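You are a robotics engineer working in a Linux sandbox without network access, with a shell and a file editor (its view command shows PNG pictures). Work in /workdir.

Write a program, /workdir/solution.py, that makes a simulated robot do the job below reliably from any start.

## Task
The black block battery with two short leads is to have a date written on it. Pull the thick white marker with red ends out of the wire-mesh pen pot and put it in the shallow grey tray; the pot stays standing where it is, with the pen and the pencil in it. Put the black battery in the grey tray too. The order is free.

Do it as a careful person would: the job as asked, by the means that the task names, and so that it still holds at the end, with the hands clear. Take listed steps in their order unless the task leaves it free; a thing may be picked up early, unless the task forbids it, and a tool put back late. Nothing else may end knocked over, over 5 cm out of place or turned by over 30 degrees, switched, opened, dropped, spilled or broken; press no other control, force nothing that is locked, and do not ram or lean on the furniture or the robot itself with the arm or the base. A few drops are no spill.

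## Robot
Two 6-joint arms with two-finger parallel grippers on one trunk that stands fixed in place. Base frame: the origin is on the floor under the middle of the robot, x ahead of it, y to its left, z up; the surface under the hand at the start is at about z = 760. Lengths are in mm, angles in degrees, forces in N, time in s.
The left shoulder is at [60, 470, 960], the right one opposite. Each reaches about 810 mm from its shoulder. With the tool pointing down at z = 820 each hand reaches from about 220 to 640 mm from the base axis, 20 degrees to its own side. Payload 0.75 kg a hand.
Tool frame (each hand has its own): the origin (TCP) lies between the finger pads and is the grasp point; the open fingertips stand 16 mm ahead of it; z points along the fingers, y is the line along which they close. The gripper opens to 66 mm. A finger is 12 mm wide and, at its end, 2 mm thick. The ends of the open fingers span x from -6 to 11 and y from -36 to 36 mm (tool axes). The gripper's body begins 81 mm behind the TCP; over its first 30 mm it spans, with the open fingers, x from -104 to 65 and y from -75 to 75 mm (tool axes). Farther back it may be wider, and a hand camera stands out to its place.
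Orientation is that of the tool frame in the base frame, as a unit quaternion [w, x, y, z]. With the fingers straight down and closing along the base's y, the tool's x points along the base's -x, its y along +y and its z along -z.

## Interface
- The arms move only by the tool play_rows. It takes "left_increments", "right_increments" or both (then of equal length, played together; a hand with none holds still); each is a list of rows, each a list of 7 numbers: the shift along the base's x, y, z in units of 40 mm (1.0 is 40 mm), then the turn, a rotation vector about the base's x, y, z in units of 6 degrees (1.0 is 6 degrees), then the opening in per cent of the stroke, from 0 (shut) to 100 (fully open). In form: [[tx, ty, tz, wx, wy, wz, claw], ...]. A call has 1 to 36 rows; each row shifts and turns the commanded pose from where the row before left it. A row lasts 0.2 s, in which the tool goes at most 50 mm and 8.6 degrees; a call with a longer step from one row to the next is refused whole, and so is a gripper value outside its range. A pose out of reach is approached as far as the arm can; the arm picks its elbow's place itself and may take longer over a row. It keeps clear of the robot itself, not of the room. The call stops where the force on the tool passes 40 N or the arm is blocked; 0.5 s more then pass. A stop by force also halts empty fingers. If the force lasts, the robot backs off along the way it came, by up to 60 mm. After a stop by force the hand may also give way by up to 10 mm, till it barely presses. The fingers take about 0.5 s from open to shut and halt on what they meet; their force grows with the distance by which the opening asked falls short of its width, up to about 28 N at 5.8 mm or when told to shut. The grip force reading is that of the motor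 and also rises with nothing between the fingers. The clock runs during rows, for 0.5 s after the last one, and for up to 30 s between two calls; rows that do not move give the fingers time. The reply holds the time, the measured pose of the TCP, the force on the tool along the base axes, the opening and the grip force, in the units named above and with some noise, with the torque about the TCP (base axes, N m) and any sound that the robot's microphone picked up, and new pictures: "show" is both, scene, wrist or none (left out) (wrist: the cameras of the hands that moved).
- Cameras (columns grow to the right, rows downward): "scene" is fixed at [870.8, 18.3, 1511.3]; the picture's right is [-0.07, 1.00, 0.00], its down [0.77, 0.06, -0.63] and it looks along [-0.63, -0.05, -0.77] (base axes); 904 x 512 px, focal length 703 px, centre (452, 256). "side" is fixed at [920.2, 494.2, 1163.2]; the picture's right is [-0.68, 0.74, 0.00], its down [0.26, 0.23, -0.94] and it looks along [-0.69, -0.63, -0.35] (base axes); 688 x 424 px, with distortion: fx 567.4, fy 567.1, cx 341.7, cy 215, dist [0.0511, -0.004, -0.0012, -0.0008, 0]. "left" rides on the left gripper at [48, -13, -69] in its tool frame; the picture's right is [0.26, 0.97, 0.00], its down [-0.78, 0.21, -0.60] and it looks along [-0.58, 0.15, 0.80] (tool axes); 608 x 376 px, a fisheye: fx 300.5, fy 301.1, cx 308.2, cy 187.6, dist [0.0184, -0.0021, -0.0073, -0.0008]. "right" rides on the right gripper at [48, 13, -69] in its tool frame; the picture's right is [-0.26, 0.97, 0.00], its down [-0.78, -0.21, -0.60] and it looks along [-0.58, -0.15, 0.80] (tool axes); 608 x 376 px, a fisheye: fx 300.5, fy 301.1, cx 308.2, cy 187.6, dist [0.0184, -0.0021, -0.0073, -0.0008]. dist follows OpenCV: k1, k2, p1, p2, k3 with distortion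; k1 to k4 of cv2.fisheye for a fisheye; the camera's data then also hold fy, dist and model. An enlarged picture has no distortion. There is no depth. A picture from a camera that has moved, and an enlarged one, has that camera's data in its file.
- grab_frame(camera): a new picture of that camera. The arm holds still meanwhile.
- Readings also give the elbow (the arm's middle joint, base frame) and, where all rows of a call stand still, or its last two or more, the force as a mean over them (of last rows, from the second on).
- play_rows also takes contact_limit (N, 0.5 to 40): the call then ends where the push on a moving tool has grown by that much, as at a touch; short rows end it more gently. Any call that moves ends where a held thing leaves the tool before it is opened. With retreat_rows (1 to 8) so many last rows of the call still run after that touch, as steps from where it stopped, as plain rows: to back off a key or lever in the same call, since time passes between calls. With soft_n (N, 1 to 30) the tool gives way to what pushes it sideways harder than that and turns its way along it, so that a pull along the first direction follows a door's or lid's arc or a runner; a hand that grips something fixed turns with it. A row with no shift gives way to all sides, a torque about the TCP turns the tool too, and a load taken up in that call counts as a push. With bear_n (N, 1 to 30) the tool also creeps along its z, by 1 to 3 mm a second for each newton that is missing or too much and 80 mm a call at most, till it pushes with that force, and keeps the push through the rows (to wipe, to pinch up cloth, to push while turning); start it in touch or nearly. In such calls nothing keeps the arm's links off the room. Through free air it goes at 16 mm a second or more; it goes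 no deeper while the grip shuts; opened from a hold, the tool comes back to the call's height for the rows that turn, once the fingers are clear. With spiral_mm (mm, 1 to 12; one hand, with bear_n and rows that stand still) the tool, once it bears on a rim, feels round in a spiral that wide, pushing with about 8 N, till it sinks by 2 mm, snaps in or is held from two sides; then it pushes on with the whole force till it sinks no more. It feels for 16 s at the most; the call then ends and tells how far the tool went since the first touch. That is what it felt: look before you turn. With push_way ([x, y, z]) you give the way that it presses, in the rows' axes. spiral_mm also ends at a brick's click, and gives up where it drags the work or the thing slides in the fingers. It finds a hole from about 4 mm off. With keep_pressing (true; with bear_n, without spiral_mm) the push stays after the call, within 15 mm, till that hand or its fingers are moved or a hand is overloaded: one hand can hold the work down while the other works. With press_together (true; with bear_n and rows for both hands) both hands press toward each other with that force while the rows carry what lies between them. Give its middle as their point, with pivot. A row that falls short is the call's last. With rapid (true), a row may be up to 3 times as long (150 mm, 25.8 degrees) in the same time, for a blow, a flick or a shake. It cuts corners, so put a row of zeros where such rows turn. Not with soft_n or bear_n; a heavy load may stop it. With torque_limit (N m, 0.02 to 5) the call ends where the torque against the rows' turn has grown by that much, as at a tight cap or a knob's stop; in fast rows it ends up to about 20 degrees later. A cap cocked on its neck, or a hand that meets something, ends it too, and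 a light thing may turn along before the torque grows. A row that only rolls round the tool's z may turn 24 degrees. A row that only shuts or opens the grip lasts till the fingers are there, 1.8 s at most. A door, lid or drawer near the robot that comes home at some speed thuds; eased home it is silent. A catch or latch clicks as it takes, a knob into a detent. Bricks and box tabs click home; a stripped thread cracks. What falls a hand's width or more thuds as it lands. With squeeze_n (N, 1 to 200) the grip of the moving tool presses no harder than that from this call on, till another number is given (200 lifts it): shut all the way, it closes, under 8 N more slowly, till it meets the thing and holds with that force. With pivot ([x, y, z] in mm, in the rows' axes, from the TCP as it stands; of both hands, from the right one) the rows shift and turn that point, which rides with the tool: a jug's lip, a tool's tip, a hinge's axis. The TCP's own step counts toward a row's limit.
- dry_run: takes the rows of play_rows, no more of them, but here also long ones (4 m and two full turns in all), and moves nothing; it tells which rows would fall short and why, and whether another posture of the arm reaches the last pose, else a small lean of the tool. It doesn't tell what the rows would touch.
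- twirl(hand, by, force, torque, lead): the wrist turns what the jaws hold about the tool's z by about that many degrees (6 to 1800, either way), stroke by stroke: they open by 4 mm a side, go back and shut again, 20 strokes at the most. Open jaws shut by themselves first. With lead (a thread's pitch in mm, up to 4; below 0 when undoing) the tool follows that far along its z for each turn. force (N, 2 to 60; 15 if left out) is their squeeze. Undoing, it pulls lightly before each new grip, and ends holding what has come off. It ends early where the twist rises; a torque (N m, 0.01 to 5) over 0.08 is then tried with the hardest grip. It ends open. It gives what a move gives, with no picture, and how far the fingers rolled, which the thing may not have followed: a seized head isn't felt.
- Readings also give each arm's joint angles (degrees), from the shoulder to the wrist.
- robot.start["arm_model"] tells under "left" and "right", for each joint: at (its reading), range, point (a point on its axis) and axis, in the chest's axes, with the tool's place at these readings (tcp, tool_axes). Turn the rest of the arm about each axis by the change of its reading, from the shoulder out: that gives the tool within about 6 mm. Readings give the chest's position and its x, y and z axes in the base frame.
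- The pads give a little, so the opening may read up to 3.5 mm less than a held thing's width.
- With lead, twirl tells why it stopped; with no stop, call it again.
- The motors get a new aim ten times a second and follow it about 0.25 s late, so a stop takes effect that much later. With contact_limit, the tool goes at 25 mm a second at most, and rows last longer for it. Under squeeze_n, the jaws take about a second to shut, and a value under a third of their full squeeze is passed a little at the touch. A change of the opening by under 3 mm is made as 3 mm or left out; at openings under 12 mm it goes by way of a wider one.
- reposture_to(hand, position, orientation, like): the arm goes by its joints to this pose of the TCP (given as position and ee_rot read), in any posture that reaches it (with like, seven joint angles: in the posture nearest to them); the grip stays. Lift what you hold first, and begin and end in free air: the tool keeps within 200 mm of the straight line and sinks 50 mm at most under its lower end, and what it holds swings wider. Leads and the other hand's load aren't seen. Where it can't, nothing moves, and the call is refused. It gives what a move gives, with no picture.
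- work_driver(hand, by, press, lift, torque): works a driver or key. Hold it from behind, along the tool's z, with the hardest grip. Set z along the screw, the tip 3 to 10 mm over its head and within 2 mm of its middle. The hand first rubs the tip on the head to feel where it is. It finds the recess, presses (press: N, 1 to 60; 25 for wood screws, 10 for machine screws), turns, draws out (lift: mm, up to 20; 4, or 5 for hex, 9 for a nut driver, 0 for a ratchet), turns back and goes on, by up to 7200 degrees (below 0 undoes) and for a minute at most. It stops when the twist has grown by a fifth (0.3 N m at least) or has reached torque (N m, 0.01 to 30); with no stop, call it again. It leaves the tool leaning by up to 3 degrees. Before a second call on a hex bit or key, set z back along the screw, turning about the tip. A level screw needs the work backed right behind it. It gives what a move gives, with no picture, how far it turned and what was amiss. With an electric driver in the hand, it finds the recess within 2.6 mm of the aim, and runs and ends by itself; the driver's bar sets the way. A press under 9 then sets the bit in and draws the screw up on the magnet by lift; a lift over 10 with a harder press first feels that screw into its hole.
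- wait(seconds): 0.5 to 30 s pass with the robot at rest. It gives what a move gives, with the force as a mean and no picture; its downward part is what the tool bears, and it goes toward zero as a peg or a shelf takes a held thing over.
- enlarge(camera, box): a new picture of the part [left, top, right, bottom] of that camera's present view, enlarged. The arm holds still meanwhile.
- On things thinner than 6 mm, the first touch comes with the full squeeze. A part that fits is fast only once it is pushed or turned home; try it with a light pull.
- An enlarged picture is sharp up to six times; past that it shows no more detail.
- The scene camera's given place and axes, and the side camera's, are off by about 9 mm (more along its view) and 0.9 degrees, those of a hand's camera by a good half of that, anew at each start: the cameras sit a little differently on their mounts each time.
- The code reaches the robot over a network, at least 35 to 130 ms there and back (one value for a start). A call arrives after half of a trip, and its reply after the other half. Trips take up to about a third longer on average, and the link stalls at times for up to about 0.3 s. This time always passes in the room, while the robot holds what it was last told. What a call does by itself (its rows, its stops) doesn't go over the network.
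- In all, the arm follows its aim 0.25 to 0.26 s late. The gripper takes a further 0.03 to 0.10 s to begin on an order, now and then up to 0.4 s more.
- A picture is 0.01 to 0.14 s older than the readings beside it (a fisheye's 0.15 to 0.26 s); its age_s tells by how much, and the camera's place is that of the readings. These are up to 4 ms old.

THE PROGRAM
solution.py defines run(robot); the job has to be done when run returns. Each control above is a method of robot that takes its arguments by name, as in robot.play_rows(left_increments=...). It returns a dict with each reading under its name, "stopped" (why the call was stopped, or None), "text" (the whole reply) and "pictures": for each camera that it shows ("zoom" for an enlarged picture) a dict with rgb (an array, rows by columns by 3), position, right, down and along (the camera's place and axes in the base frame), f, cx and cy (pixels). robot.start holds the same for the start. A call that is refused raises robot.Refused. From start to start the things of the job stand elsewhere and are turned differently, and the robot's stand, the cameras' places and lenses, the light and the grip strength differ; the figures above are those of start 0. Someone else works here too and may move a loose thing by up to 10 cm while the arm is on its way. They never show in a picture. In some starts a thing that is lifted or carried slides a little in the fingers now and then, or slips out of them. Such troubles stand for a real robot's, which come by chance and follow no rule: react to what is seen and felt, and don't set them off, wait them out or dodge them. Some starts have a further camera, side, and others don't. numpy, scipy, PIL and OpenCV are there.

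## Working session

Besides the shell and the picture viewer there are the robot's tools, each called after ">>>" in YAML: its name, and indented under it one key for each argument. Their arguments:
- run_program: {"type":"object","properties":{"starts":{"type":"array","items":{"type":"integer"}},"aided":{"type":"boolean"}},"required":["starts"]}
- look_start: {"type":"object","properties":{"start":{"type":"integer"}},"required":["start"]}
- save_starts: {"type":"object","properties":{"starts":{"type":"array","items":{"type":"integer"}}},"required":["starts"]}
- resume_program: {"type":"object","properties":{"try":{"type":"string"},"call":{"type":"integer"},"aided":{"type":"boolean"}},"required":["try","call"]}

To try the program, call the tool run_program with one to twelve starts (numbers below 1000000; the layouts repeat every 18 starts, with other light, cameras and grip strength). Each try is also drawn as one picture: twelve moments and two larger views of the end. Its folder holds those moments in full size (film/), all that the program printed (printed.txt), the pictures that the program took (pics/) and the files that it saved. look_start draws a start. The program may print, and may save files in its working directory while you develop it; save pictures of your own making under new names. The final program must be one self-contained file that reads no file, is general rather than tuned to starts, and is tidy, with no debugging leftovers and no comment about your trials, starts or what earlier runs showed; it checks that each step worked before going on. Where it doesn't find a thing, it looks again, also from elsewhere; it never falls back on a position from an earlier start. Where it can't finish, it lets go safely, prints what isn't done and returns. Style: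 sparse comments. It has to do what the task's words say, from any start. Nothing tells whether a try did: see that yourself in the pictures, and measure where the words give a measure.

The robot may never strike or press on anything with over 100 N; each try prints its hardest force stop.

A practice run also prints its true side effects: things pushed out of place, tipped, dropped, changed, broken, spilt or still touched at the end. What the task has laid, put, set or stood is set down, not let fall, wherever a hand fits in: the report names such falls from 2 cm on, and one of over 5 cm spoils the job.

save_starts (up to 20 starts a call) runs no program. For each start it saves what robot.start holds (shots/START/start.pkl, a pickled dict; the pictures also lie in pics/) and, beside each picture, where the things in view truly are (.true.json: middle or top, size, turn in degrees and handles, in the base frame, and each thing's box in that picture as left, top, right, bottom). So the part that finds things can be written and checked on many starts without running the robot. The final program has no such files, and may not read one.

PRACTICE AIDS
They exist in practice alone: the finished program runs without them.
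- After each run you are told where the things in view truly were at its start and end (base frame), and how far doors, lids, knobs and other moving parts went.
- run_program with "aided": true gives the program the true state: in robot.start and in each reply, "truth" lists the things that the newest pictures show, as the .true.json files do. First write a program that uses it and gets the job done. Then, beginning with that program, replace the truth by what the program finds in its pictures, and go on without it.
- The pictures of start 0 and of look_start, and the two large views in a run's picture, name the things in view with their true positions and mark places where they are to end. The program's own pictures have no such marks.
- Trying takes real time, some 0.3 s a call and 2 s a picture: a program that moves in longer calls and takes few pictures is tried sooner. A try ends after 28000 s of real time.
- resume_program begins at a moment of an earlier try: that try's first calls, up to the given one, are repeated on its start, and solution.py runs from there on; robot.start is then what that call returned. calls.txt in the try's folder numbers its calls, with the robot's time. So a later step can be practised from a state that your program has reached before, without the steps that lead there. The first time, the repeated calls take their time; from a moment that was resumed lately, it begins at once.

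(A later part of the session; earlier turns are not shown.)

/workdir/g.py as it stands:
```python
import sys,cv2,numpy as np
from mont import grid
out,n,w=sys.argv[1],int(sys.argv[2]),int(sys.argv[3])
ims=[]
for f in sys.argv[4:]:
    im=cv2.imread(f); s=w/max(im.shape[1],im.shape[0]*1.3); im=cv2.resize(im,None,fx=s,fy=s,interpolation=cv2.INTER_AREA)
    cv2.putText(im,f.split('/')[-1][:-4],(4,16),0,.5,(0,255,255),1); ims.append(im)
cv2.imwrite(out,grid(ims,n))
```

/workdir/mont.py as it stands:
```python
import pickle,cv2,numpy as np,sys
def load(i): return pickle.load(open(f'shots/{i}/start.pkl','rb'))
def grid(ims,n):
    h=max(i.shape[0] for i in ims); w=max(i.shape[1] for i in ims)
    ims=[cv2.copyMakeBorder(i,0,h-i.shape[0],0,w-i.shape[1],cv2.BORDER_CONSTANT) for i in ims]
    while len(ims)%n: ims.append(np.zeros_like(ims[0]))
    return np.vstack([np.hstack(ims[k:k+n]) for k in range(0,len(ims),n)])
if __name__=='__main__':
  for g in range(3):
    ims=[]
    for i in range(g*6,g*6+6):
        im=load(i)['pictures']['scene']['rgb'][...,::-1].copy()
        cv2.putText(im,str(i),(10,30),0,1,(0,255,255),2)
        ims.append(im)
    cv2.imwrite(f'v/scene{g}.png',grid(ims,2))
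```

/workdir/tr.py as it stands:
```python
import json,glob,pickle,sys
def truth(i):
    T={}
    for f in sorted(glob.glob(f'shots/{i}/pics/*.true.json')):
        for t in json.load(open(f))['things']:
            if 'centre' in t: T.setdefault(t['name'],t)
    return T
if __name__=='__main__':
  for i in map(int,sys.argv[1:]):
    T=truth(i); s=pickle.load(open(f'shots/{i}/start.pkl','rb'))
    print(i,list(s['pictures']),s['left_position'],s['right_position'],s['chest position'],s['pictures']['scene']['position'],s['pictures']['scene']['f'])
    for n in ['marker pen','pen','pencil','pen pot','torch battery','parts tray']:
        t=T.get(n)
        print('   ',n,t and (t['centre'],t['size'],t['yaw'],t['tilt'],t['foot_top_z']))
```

```bash
cd /workdir; grep -E "cmd|left \[|^     \[" runs/004_start0/printed.txt | head -56| cut -c1-330; ls runs/004_start0/pics/*.png | xargs -n1 basename | tr '\n' ' '
```

```text
away t 3.6 cmd [ 380. -500. 1000.] err [-0.2  1.5 -1.3] [ 1.   0.8 -0. ] F [5.1, 1.4, -4.5] j [-5.3, -5.0, 0.0, 107.7, 0.4, 78.7, -5.7] w 66.1 None
prof t 6.4 cmd [480. 200. 990.] err [-2.7  0.3  0.1] [-0.5  0.8  0.3] F [-19.3, 11.0, -6.7] j [32.5, 29.1, 0.0, 61.5, 0.9, 89.8, -23.5] w 66.1 None
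prof t 7.4 cmd [480. 200. 990.] err [-2.4  0.5  0.2] [-0.5  0.7  0.3] F [-16.5, 10.0, -5.9] j [32.5, 29.2, 0.0, 61.4, 0.9, 89.8, -23.5] w 66.1 None
prof t 11.5 cmd [480. 200. 990.] err [ 0.4  0.5 -1.1] [ 0.5 -0.3 -0.1] F [1.9, -0.7, 1.8] j [32.9, 29.5, 0.0, 61.1, -0.5, 89.4, 66.5] w 66.1 None
prof t 12.5 cmd [480. 200. 990.] err [ 0.3  0.5 -1.2] [ 0.5 -0.3 -0.1] F [2.2, -0.5, 1.8] j [32.9, 29.5, 0.0, 61.1, -0.5, 89.4, 66.5] w 66.1 None
prof t 13.8 cmd [480. 200. 990.] err [ 0.4  0.8 -1.5] [ 0.6 -0.3 -0.1] F [6.0, -3.1, 2.4] j [32.9, 29.5, 0.0, 61.2, -0.6, 89.4, 66.5] w 19.3 None
prof t 14.8 cmd [480. 200. 990.] err [ 0.2  0.7 -1.6] [ 0.6 -0.3 -0.1] F [0.4, 0.1, 0.7] j [32.9, 29.5, 0.0, 61.2, -0.6, 89.4, 66.5] w 19.3 None
tray t 17.0 cmd [400. 200. 960.] err [  0.9   1.2 -10. ] [1.1 1.3 0.3] F [15.7, -11.2, 1.5] j [38.3, 18.0, 0.0, 86.9, -0.1, 76.7, 38.5] w 66.1 None
tray t 18.6 cmd [420. 170. 880.] err [-3.1  4.1  1.1] [ 0.3  0.2 -0.1] F [-12.2, 11.3, 0.4] j [39.7, 27.1, 0.0, 86.4, -0.1, 66.9, 39.6] w 66.1 None
tray t 22.4 cmd [420. 170. 880.] err [-2.8  2.1  1.8] [-0.3  1.5  0.5] F [-14.4, 10.6, -1.1] j [39.3, 27.7, 0.0, 85.1, 1.2, 68.2, -50.7] w 66.1 None
tray t 25.0 cmd [500. 170. 900.] err [-3.8  0.2 -0.1] [0.7 1.8 0.2] F [-20.9, 13.0, -3.8] j [34.3, 40.5, 0.0, 59.0, 0.5, 82.4, -105.5] w 66.1 None
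tray t 28.2 cmd [400. 170. 900.] err [ 50.6   1.8 -16. ] [ 4.4 -0.2 86.9] F [18.4, -14.3, -1.7] j [37.7, 34.4, 0.0, 73.1, -0.9, 76.4, -175.1] w 66.1 None
m0 t 29.0 cmd [461.1  92.1 978.6] err [-11.3  77.6 -94.2] [  -0.4    4.6 -128.7] F [9.6, -7.4, -4.4] j [38.1, 34.3, 0.0, 73.3, -1.4, 76.0, -175.2] w 66.1 None
m1 t 29.8 cmd [461.1  92.1 958.6] err [-13.7  74.5 -75.2] [  24.6  -40.5 -122.6] F [16.8, -14.1, -1.2] j [38.1, 33.0, 0.0, 75.7, -0.1, 72.8, -175.2] w 66.1 None
m2 t 30.6 cmd [461.9  82.5 916.1] err [-15.   83.7 -34.4] [  45.6  -76.9 -105.8] F [17.6, -14.1, -2.4] j [37.9, 32.5, 0.0, 76.8, 0.8, 71.4, -175.2] w 66.1 None
m2c t 36.2 cmd [476.9  -1.3 950.4] err [-13.1  82.7 -37.5] [  45.9  -71.9 -109.3] F [16.2, -6.5, -7.9] j [27.4, 33.0, 0.0, 98.7, 95.9, 53.4, -126.3] w 66.1 None
     left [ 1.9 -1.1 -3.2] [4.3 2.  0.3]
m2c t 37.2 cmd [ 4.750e+02 -2.000e-01  9.536e+02] err [-13.1  81.4 -31. ] [  49.5  -80.3 -101.4] F [10.4, -5.8, -3.1] j [27.1, 32.9, 0.0, 100.4, 101.8, 56.5, -132.9] w 66.1 None
     left [ 0.  -1.3  6.5] [-0.3 -0.3  0.3]
m2c t 38.2 cmd [475.    1.1 947. ] err [-14.7  81.4 -24.9] [  48.6  -80.7 -102. ] F [-3.7, 0.3, 0.6] j [26.9, 32.9, 0.0, 100.6, 101.4, 57.0, -133.2] w 66.1 None
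     left [-1.6  0.   6. ] [-0.3 -0.4 -0.3]
m3 t 43.9 cmd [467.8  15.1 897.9] err [-15.   85.8 -37.9] [  45.5  -76.3 -105.6] F [18.5, -16.0, -2.3] j [42.9, 44.1, 0.0, 60.2, 1.0, 76.6, -169.7] w 66.1 None
m3c t 49.2 cmd [482.8 -70.7 935.9] err [-12.9  84.5 -42.5] [  46.2  -71.  -109.7] F [16.9, -9.4, -9.0] j [34.3, 41.1, 0.0, 87.0, 97.3, 47.6, -122.4] w 66.1 None
     left [ 2.1 -1.3 -4.5] [4.9 1.8 0. ]
m3c t 50.3 cmd [480.7 -69.4 940.4] err [-13.4  82.3 -37. ] [  49.5  -80.4 -101.1] F [13.0, -8.8, -6.1] j [34.2, 41.0, 0.0, 89.2, 105.3, 50.7, -130.5] w 66.1 None
     left [-0.5 -2.2  5.5] [-0.4 -0.1  0.3]
m3c t 51.3 cmd [481.2 -67.1 935. ] err [-13.2  82.8 -32.5] [  49.3  -80.2 -101.5] F [7.8, -5.5, -4.1] j [33.9, 41.0, 0.0, 89.4, 105.0, 51.0, -130.8] w 66.1 None
     left [0.2 0.6 4.6] [-0.3 -0.3  0. ]
m4 t 56.9 cmd [471.7 -29.2 886. ] err [-14.7  87.3 -42.3] [  45.3  -76.2 -105.6] F [24.5, -23.4, -2.2] j [45.6, 54.2, 0.0, 44.2, 1.2, 82.5, -166.8] w 66.1 None
m4c t 62.3 cmd [ 486.3 -116.4  928.4] err [-14.4  85.6 -46. ] [  46.1  -70.4 -110.2] F [17.3, -12.7, -8.8] j [38.3, 46.7, 0.0, 77.7, 95.8, 43.7, -117.3] w 66.1 None
     left [ 0.2 -1.6 -3.6] [ 5.4  1.9 -0. ]
m4c t 63.3 cmd [ 486.1 -114.8  932. ] err [-15.4  83.4 -39.8] [  50.   -80.6 -100.6] F [6.7, -5.9, -5.1] j [38.2, 46.7, 0.0, 80.2, 105.9, 46.6, -127.5] w 66.1 None
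     left [-1.  -2.2  6.2] [-0.4 -0.2  0.6]
m4c t 64.3 cmd [ 487.1 -112.5  925.8] err [-15.5  84.2 -33.4] [  49.   -80.8 -101.1] F [-3.6, 0.4, -1.3] j [37.8, 46.6, 0.0, 80.2, 105.0, 47.3, -127.4] w 66.1 None
     left [-0.1  0.9  6.4] [-0.3 -0.4 -0.1]
shut t 65.8 cmd [ 487.1 -112.5  925.8] err [-15.6  84.3 -33.4] [  48.9  -80.6 -101.1] F [-1.4, 0.8, -0.1] j [37.8, 46.6, 0.0, 80.1, 104.9, 47.3, -127.1] w 15.4 None
lift t 67.1 cmd [ 487.1 -112.5  945.8] err [-17.2  84.7 -48.6] [  48.2  -79.9 -102.2] F [5.8, -5.8, -10.0] j [37.8, 45.8, 0.0, 80.1, 102.8, 47.0, -124.5] w 15.4 None
     [469.9, -27.8, 897.2] 27.9
lift t 68.3 cmd [ 487.1 -112.5  965.8] err [-16.2  84.2 -49.9] [  48.1  -79.6 -102.2] F [2.8, -2.2, -8.6] j [37.8, 43.8, 0.0, 79.7, 100.4, 46.4, -120.9] w 15.4 None
     [470.9, -28.3, 915.9] 27.6
lift t 69.6 cmd [ 487.1 -112.5  985.8] err [-16.2  84.  -51. ] [  48.1  -79.4 -102.3] F [-0.4, 0.5, -8.6] j [37.8, 41.7, 0.0, 79.3, 98.0, 46.0, -117.4] w 15.4 None
     [470.9, -28.5, 934.8] 27.8
lift t 70.8 cmd [ 487.1 -112.5 1005.8] err [-15.4  83.  -51.1] [  48.1  -79.5 -102.4] F [0.7, 0.8, -9.1] j [37.8, 40.0, 0.0, 78.4, 95.4, 45.7, -113.8] w 15.4 None
     [471.7, -29.5, 954.7] 28.3
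lift t 72.3 cmd [ 487.1 -112.5 1025.8] err [-14.4  82.  -51. ] [  48.1  -79.5 -102.4] F [1.5, -0.9, -9.7] j [37.8, 38.4, 0.0, 77.1, 92.5, 45.5, -109.6] w 15.4 None
     [472.7, -30.5, 974.8] 28.0
lift t 73.5 cmd [ 487.1 -112.5 1045.8] err [-13.4  81.5 -51.6] [  48.1  -79.5 -102.4] F [-0.9, 0.5, -7.7] j [37.8, 36.9, 0.0, 75.7, 89.7, 45.5, -105.6] w 15.4 None
     [473.7, -31.0, 994.2] 28.2
lift t 74.8 cmd [ 487.1 -112.5 1065.8] err [-12.4  80.6 -52.3] [  48.2  -79.4 -102.4] F [0.6, -0.6, -9.2] j [37.8, 35.7, 0.0, 73.8, 86.7, 45.5, -101.4] w 15.4 None
     [474.7, -31.9, 1013.5] 28.2
t t 78.1 cmd [430. 100. 980.] err [ 19.9 -34.4  22.8] [ -3.7  -9.5 -59.7] F [3.2, -1.1, 1.7] j [31.8, 59.7, 0.0, 14.1, 47.6, 110.7, -101.2] w 15.4 None
t t 80.5 cmd [390. 165. 900.] err [ 18.4 -35.   27.4] [ -8.   34.9 -49.5] F [6.5, -4.6, 4.1] j [38.5, 58.8, 0.0, 25.9, 17.7, 125.7, -91.2] w 15.4 None
t t 84.5 cmd [390. 165. 880.] err [ 15.1 -34.4  14. ] [-45.   -7.9 -38.9] F [16.7, -10.0, -4.5] j [28.9, 31.5, 0.0, 86.2, 43.4, 71.2, -28.7] w 15.4 None
t t 86.1 cmd [390. 165. 800.] err [ 17.4 -35.2  32.9] [-45.4 -10.1 -39.3] F [3.7, -1.7, 5.0] j [28.9, 37.0, 0.0, 89.6, 46.9, 63.2, -37.1] w 15.4 None
touch t 88.9 cmd [390. 165. 755.] err [ 16.6 -36.2  51.8] [-45.7  -9.7 -38.1] F [1.3, -1.5, -2.0] j [28.9, 40.2, 0.0, 89.9, 48.8, 61.1, -39.1] w 15.1 stopped in row 11 (left hand): the force on the tool changed by as much as was asked; the commanded pose now lies on the row's line, as far along as the tool got
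stay t 90.0 cmd [390. 165. 755.] err [ 16.6 -36.2  51.9] [-45.7  -9.7 -38.2] F [1.4, -0.9, -2.2] j [28.9, 40.2, 0.0, 89.9, 48.8, 61.1, -39.1] w 14.8 None
000_left.png 000_right.png 000_scene.png 000_side.png 004_left.png 005_zoom.png 008_left.png 009_zoom.png 011_left.png 012_zoom.png 013_left.png 015_left.png 016_left.png 018_left.png 019_left.png 027_left.png 033_left.png 039_left.png 040_zoom.png 041_left.png 042_zoom.png 046_zoom.png 049_zoom.png 053_zoom.png 055_left.png 059_left.png 059_scene.png 060_left.png 060_scene.png 061_left.png 062_zoom.png 064_left.png 066_left.png 066_scene.png 
```

View /workdir/runs/004_start0/film.png

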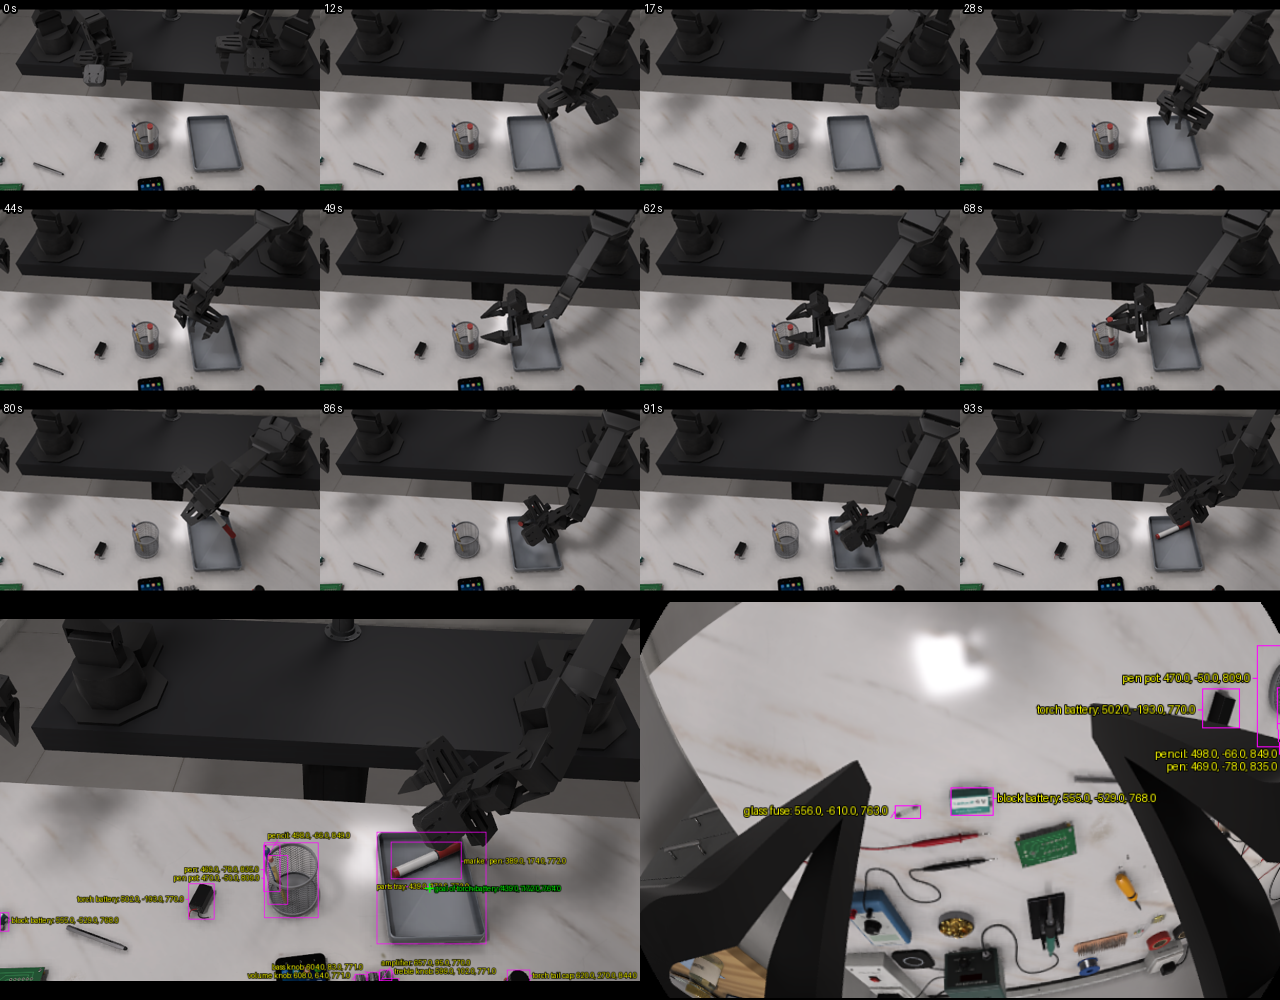

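```bash
cd /workdir; cat > dev/prof.py <<'E'
import pickle,numpy as np,cv2,sys
sys.path.insert(0,'.')
from mont import grid
from scipy.spatial.transform import Rotation as Rot
L=pickle.load(open('runs/004_start0/log.pkl','rb'))
def proj(p,X):
    d=np.array(X)-p['position'];z=d@p['along'];return np.stack([p['cx']+p['f']*(d@p['right'])/z,p['cy']+p['f']*(d@p['down'])/z],-1)
ims=[];k=0
for i,(t,r) in enumerate(L):
    if t=='profz':
        q=L[i-1][1];w,x,y,z=q['left_ee_rot'];R=Rot.from_quat([x,y,z,w]).as_matrix();P=np.array(q['left_position'])
        p=r['pictures']['zoom']
        ax=0 if k==0 else 1;k+=1
        u,v=np.meshgrid(np.arange(-120,120,.4),np.arange(-190,30,.4))
        X=P+u[...,None]*R[:,ax]+v[...,None]*R[:,2]
        m=proj(p,X).astype(np.float32)
        im=cv2.remap(p['rgb'][...,::-1],m[...,0],m[...,1],1)
        im=(255*(im/255.)**.55).astype(np.uint8)
        for a in range(-120,120,20):
            cv2.line(im,(int((a+120)/.4),0),(int((a+120)/.4),999),(0,255,0) if a else (0,0,255),1);cv2.putText(im,str(a),(int((a+120)/.4)+2,545),0,.4,(0,0,255))
        for a in range(-180,30,20):
            cv2.line(im,(0,int((a+190)/.4)),(999,int((a+190)/.4)),(0,255,0) if a else (0,0,255),1);cv2.putText(im,str(a),(2,int((a+190)/.4)-2),0,.4,(0,0,255))
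        ims.append(im)
cv2.imwrite('v/a.png',grid(ims,3))
E
python3 dev/prof.py;  P=runs/004_start0/pics; python3 g.py v/b.png 3 560 $P/01[356]_left.png $P/027_left.png $P/033_left.png $P/039_left.png $P/041_left.png $P/042_zoom.png $P/055_left.png
```

```text
(no output)
```

View /workdir/v/a.png

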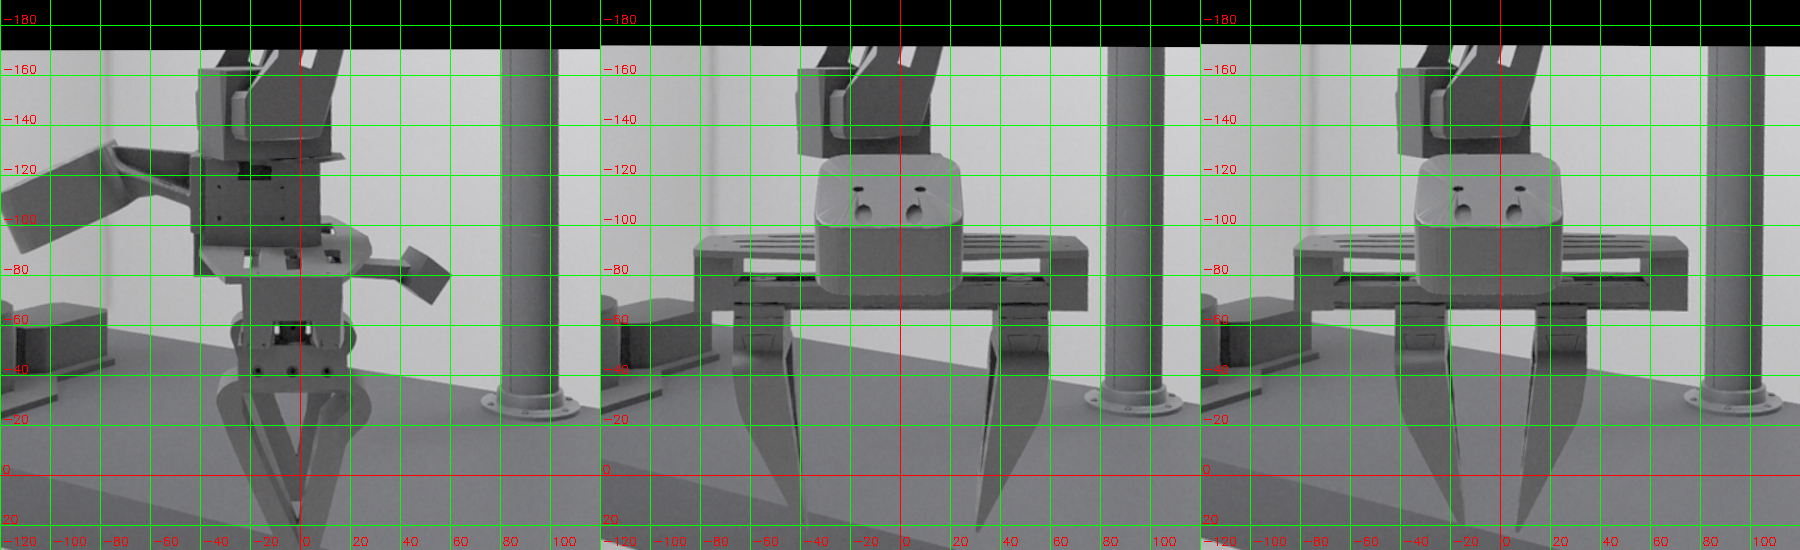

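View /workdir/v/b.png

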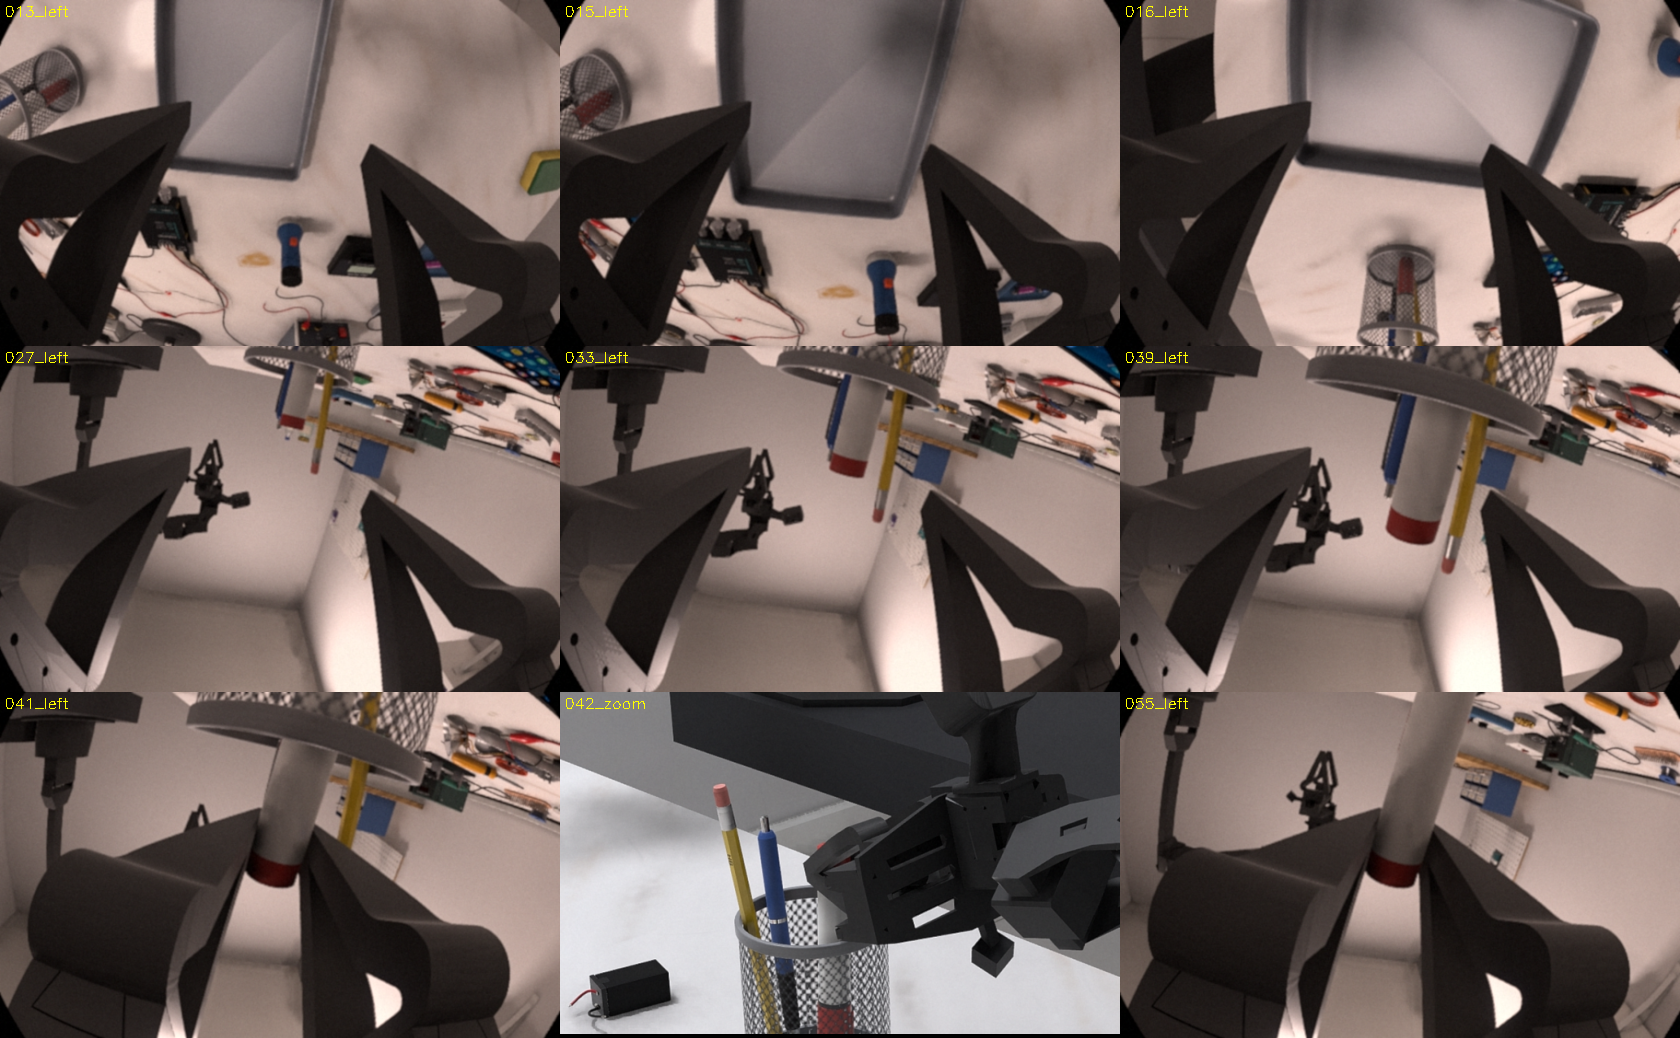

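>>> save_starts:
  starts: [36,37,38,39,40,41,42,43,44,46,47,48,49,50,51,52,53,54,55,56]

```text
shots/36: start.pkl, pics/000_scene.true.json, pics/000_right.true.json, pics/000_left.true.json, pics/000_side.true.json
shots/37: start.pkl, pics/000_scene.true.json, pics/000_right.true.json, pics/000_left.true.json, pics/000_side.true.json
shots/38: start.pkl, pics/000_scene.true.json, pics/000_right.true.json, pics/000_left.true.json, pics/000_side.true.json
shots/39: start.pkl, pics/000_scene.true.json, pics/000_right.true.json, pics/000_left.true.json, pics/000_side.true.json
shots/40: start.pkl, pics/000_scene.true.json, pics/000_right.true.json, pics/000_left.true.json, pics/000_side.true.json
shots/41: start.pkl, pics/000_scene.true.json, pics/000_right.true.json, pics/000_left.true.json, pics/000_side.true.json
shots/42: start.pkl, pics/000_scene.true.json, pics/000_right.true.json, pics/000_left.true.json, pics/000_side.true.json
shots/43: start.pkl, pics/000_scene.true.json, pics/000_right.true.json, pics/000_left.true.json, pics/000_side.true.json
shots/44: start.pkl, pics/000_scene.true.json, pics/000_right.true.json, pics/000_left.true.json, pics/000_side.true.json
shots/46: start.pkl, pics/000_scene.true.json, pics/000_right.true.json, pics/000_left.true.json, pics/000_side.true.json
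shots/47: start.pkl, pics/000_scene.true.json, pics/000_right.true.json, pics/000_left.true.json, pics/000_side.true.json
shots/48: start.pkl, pics/000_scene.true.json, pics/000_right.true.json, pics/000_left.true.json, pics/000_side.true.json
shots/49: start.pkl, pics/000_scene.true.json, pics/000_right.true.json, pics/000_left.true.json, pics/000_side.true.json
shots/50: start.pkl, pics/000_scene.true.json, pics/000_right.true.json, pics/000_left.true.json, pics/000_side.true.json
shots/51: start.pkl, pics/000_scene.true.json, pics/000_right.true.json, pics/000_left.true.json, pics/000_side.true.json
shots/52: start.pkl, pics/000_scene.true.json, pics/000_right.true.json, pics/000_left.true.json, pics/000_side.true.json
shots/53: start.pkl, pics/000_scene.true.json, pics/000_right.true.json, pics/000_left.true.json, pics/000_side.true.json
shots/54: start.pkl, pics/000_scene.true.json, pics/000_right.true.json, pics/000_left.true.json, pics/000_side.true.json
shots/55: start.pkl, pics/000_scene.true.json, pics/000_right.true.json, pics/000_left.true.json, pics/000_side.true.json
shots/56: start.pkl, pics/000_scene.true.json, pics/000_right.true.json, pics/000_left.true.json, pics/000_side.true.json
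```

>>> save_starts:
  starts: [57,58,59,60,61,62,64,65,66,67,68,69,70,71,72,73,74,75,76,77]

```text
shots/57: start.pkl, pics/000_scene.true.json, pics/000_right.true.json, pics/000_left.true.json, pics/000_side.true.json
shots/58: start.pkl, pics/000_scene.true.json, pics/000_right.true.json, pics/000_left.true.json, pics/000_side.true.json
shots/59: start.pkl, pics/000_scene.true.json, pics/000_right.true.json, pics/000_left.true.json, pics/000_side.true.json
shots/60: start.pkl, pics/000_scene.true.json, pics/000_right.true.json, pics/000_left.true.json, pics/000_side.true.json
shots/61: start.pkl, pics/000_scene.true.json, pics/000_right.true.json, pics/000_left.true.json, pics/000_side.true.json
shots/62: start.pkl, pics/000_scene.true.json, pics/000_right.true.json, pics/000_left.true.json, pics/000_side.true.json
shots/64: start.pkl, pics/000_scene.true.json, pics/000_right.true.json, pics/000_left.true.json, pics/000_side.true.json
shots/65: start.pkl, pics/000_scene.true.json, pics/000_right.true.json, pics/000_left.true.json, pics/000_side.true.json
shots/66: start.pkl, pics/000_scene.true.json, pics/000_right.true.json, pics/000_left.true.json, pics/000_side.true.json
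shots/67: start.pkl, pics/000_scene.true.json, pics/000_right.true.json, pics/000_left.true.json, pics/000_side.true.json
shots/68: start.pkl, pics/000_scene.true.json, pics/000_right.true.json, pics/000_left.true.json, pics/000_side.true.json
shots/69: start.pkl, pics/000_scene.true.json, pics/000_right.true.json, pics/000_left.true.json, pics/000_side.true.json
shots/70: start.pkl, pics/000_scene.true.json, pics/000_right.true.json, pics/000_left.true.json, pics/000_side.true.json
shots/71: start.pkl, pics/000_scene.true.json, pics/000_right.true.json, pics/000_left.true.json, pics/000_side.true.json
shots/72: start.pkl, pics/000_scene.true.json, pics/000_right.true.json, pics/000_left.true.json, pics/000_side.true.json
shots/73: start.pkl, pics/000_scene.true.json, pics/000_right.true.json, pics/000_left.true.json, pics/000_side.true.json
shots/74: start.pkl, pics/000_scene.true.json, pics/000_right.true.json, pics/000_left.true.json, pics/000_side.true.json
shots/75: start.pkl, pics/000_scene.true.json, pics/000_right.true.json, pics/000_left.true.json, pics/000_side.true.json
shots/76: start.pkl, pics/000_scene.true.json, pics/000_right.true.json, pics/000_left.true.json, pics/000_side.true.json
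shots/77: start.pkl, pics/000_scene.true.json, pics/000_right.true.json, pics/000_left.true.json, pics/000_side.true.json
```

>>> save_starts:
  starts: [78,79,80,81,82,83,84,85,86,87,88,89,90,91,92,93,94,95,96,97]

```text
shots/78: start.pkl, pics/000_scene.true.json, pics/000_right.true.json, pics/000_left.true.json, pics/000_side.true.json
shots/79: start.pkl, pics/000_scene.true.json, pics/000_right.true.json, pics/000_left.true.json, pics/000_side.true.json
shots/80: start.pkl, pics/000_scene.true.json, pics/000_right.true.json, pics/000_left.true.json, pics/000_side.true.json
shots/81: start.pkl, pics/000_scene.true.json, pics/000_right.true.json, pics/000_left.true.json, pics/000_side.true.json
shots/82: start.pkl, pics/000_scene.true.json, pics/000_right.true.json, pics/000_left.true.json, pics/000_side.true.json
shots/83: start.pkl, pics/000_scene.true.json, pics/000_right.true.json, pics/000_left.true.json, pics/000_side.true.json
shots/84: start.pkl, pics/000_scene.true.json, pics/000_right.true.json, pics/000_left.true.json, pics/000_side.true.json
shots/85: start.pkl, pics/000_scene.true.json, pics/000_right.true.json, pics/000_left.true.json, pics/000_side.true.json
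shots/86: start.pkl, pics/000_scene.true.json, pics/000_right.true.json, pics/000_left.true.json, pics/000_side.true.json
shots/87: start.pkl, pics/000_scene.true.json, pics/000_right.true.json, pics/000_left.true.json, pics/000_side.true.json
shots/88: start.pkl, pics/000_scene.true.json, pics/000_right.true.json, pics/000_left.true.json, pics/000_side.true.json
shots/89: start.pkl, pics/000_scene.true.json, pics/000_right.true.json, pics/000_left.true.json, pics/000_side.true.json
shots/90: start.pkl, pics/000_scene.true.json, pics/000_right.true.json, pics/000_left.true.json, pics/000_side.true.json
shots/91: start.pkl, pics/000_scene.true.json, pics/000_right.true.json, pics/000_left.true.json, pics/000_side.true.json
shots/92: start.pkl, pics/000_scene.true.json, pics/000_right.true.json, pics/000_left.true.json, pics/000_side.true.json
shots/93: start.pkl, pics/000_scene.true.json, pics/000_right.true.json, pics/000_left.true.json, pics/000_side.true.json
shots/94: start.pkl, pics/000_scene.true.json, pics/000_right.true.json, pics/000_left.true.json, pics/000_side.true.json
shots/95: start.pkl, pics/000_scene.true.json, pics/000_right.true.json, pics/000_left.true.json, pics/000_side.true.json
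shots/96: start.pkl, pics/000_scene.true.json, pics/000_right.true.json, pics/000_left.true.json, pics/000_side.true.json
shots/97: start.pkl, pics/000_scene.true.json, pics/000_right.true.json, pics/000_left.true.json, pics/000_side.true.json
```

>>> save_starts:
  starts: [98,99,100,101,102,103,104,105,106,107,117,135,153,171,189,500001,500002,900003,900004,777777]

```text
shots/98: start.pkl, pics/000_scene.true.json, pics/000_right.true.json, pics/000_left.true.json, pics/000_side.true.json
shots/99: start.pkl, pics/000_scene.true.json, pics/000_right.true.json, pics/000_left.true.json, pics/000_side.true.json
shots/100: start.pkl, pics/000_scene.true.json, pics/000_right.true.json, pics/000_left.true.json, pics/000_side.true.json
shots/101: start.pkl, pics/000_scene.true.json, pics/000_right.true.json, pics/000_left.true.json, pics/000_side.true.json
shots/102: start.pkl, pics/000_scene.true.json, pics/000_right.true.json, pics/000_left.true.json, pics/000_side.true.json
shots/103: start.pkl, pics/000_scene.true.json, pics/000_right.true.json, pics/000_left.true.json, pics/000_side.true.json
shots/104: start.pkl, pics/000_scene.true.json, pics/000_right.true.json, pics/000_left.true.json, pics/000_side.true.json
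shots/105: start.pkl, pics/000_scene.true.json, pics/000_right.true.json, pics/000_left.true.json, pics/000_side.true.json
shots/106: start.pkl, pics/000_scene.true.json, pics/000_right.true.json, pics/000_left.true.json, pics/000_side.true.json
shots/107: start.pkl, pics/000_scene.true.json, pics/000_right.true.json, pics/000_left.true.json, pics/000_side.true.json
shots/117: start.pkl, pics/000_scene.true.json, pics/000_right.true.json, pics/000_left.true.json, pics/000_side.true.json
shots/135: start.pkl, pics/000_scene.true.json, pics/000_right.true.json, pics/000_left.true.json, pics/000_side.true.json
shots/153: start.pkl, pics/000_scene.true.json, pics/000_right.true.json, pics/000_left.true.json, pics/000_side.true.json
shots/171: start.pkl, pics/000_scene.true.json, pics/000_right.true.json, pics/000_left.true.json, pics/000_side.true.json
shots/189: start.pkl, pics/000_scene.true.json, pics/000_right.true.json, pics/000_left.true.json, pics/000_side.true.json
shots/500001: start.pkl, pics/000_scene.true.json, pics/000_right.true.json, pics/000_left.true.json, pics/000_side.true.json
shots/500002: start.pkl, pics/000_scene.true.json, pics/000_right.true.json, pics/000_left.true.json, pics/000_side.true.json
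shots/900003: start.pkl, pics/000_scene.true.json, pics/000_right.true.json, pics/000_left.true.json, pics/000_side.true.json
shots/900004: start.pkl, pics/000_scene.true.json, pics/000_right.true.json, pics/000_left.true.json, pics/000_side.true.json
shots/777777: start.pkl, pics/000_scene.true.json, pics/000_right.true.json, pics/000_left.true.json, pics/000_side.true.json
```

```bash
cd /workdir; cat > dev/v0.py <<'E'
import sys,os,pickle,numpy as np,cv2
sys.path.insert(0,'/workdir')
from mont import load,grid
from tr import truth
STARTS=sorted(int(d) for d in os.listdir('/workdir/shots'))
def lay(i):
    T=truth(i)
    if i<18 or i>1000: return T
    T0=truth(i%18); T0.update(T); return T0
class V0:
    def __init__(s,p):
        s.p=p;s.rgb=p['rgb'].astype(np.float32);s.eye=np.array(p['position'],float);s.axes=np.array([p['right'],p['down'],p['along']],float)
    def project(s,X):
        p=s.p;c=(np.asarray(X,float)-s.eye)@s.axes.T
        x,y,z=c[...,0],c[...,1],c[...,2];d=p.get('dist')
        if p.get('model')=='fisheye':
            r=np.hypot(x,y)+1e-9;t=np.arctan2(r,z);t2=np.minimum(t,1.3)**2
            k=t*(1+t2*(d[0]+t2*(d[1]+t2*(d[2]+t2*d[3]))))/r;u,v=x*k,y*k
        else:
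            z=np.maximum(z,1e-3);u,v=x/z,y/z
            if d is not None:
                r2=np.minimum(u*u+v*v,1.5);k=1+r2*(d[0]+r2*(d[1]+r2*d[4]))
                u,v=u*k+2*d[2]*u*v+d[3]*(r2+2*u*u),v*k+d[2]*(r2+2*v*v)+2*d[3]*u*v
        return np.stack([p['cx']+p['f']*u,p['cy']+p.get('fy',p['f'])*v],-1)
    def ortho(s,z,x0=150,x1=800,y0=-450,y1=500,st=2):
        X,Y=np.meshgrid(np.arange(x0,x1,st),np.arange(y0,y1,st),indexing='ij')
        m=s.project(np.stack([X,Y,np.full(X.shape,z)],-1)).astype(np.float32)
        return cv2.remap(s.rgb,m[...,0],m[...,1],1)
E
python3 - <<'E'
from dev.v0 import *
print(len(STARTS),sum('side' in load(i)['pictures'] for i in STARTS))
for i in STARTS[-5:]: print(i,i%18,truth(i)['torch battery']['centre'])
st={}
for i in STARTS:
    s=load(i);T=lay(i)
    for c in ['scene','side','left']:
        v=V0(s['pictures'][c])
        o=v.ortho(760,150,900,-700,900,6).reshape(-1,3);o=o[o.sum(1)>0]
        l=o.sum(1);w=np.median(o[(l>np.percentile(l,65))&(l<np.percentile(l,92))],0)
        t=T['parts tray'];a=np.radians(t['yaw']);R=np.array([[np.cos(a),np.sin(a),0],[-np.sin(a),np.cos(a),0],[0,0,1]])
        P=np.array([[x,y,-8] for x in range(-50,51,10) for y in range(-30,31,10)])@R+t['centre']
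        m=v.project(P).astype(np.float32);q=cv2.remap(v.rgb,m[None,:,0],m[None,:,1],1)[0];q=np.median(q,0)/w
        st.setdefault(c,[]).append([*w,q.mean(),q[2]/(q[0]+1e-6)])
for c,a in st.items():
    print(c);print(np.percentile(a,[0,2,10,25,50,75,90,98,100],axis=0).round(2))
ims=[]
for i in [6,15,24,26,27,31,33,63,41,42,43,44]:
    s=load(i);v=V0(s['pictures']['scene'])
    im=s['pictures']['scene']['rgb'][...,::-1].copy();im=cv2.resize(im,None,fx=.66,fy=.66,interpolation=cv2.INTER_AREA);cv2.putText(im,str(i),(10,30),0,1,(0,255,255),2);ims.append(im)
cv2.imwrite('v/a.png',grid(ims,3))
E
```

```text
118 118
500001 15 [329.0, -168.0, 770.0]
500002 16 [411.0, -168.0, 770.0]
777777 15 [329.0, -169.0, 770.0]
900003 3 [482.0, -218.0, 770.0]
900004 4 [452.0, -188.0, 770.0]
scene
[[106.31 105.81 102.12   0.53   1.05]
 [147.82 143.64 138.04   0.56   1.07]
 [157.81 156.97 151.57   0.58   1.1 ]
 [165.83 165.21 161.37   0.6    1.11]
 [179.65 176.98 174.9    0.63   1.12]
 [194.98 191.86 189.07   0.65   1.14]
 [212.15 204.9  199.54   0.68   1.14]
 [235.46 218.37 211.02   0.76   1.16]
 [238.69 231.81 220.29   0.95   1.16]]
side
[[ 99.17 102.73 107.74   0.36   0.98]
 [144.64 142.8  139.15   0.55   1.08]
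 [158.83 158.16 156.16   0.56   1.1 ]
 [168.98 166.67 161.82   0.59   1.11]
 [187.54 185.87 183.68   0.63   1.12]
 [206.64 201.97 199.98   0.66   1.13]
 [224.25 219.73 215.08   0.69   1.14]
 [243.38 233.49 230.57   0.87   1.15]
 [254.31 253.53 252.75   0.95   1.16]]
left
[[132.48 131.1  132.08   0.     0.  ]
 [146.39 143.58 134.92   0.     0.  ]
 [160.07 154.78 146.71   0.66   1.08]
 [171.68 167.81 164.3    0.69   1.11]
 [187.69 183.88 180.24   0.71   1.12]
 [206.8  201.8  195.98   0.75   1.13]
 [223.1  220.21 217.09   0.77   1.14]
 [251.43 241.84 238.64   0.93   1.15]
 [254.78 254.73 254.62   0.96   1.16]]
```

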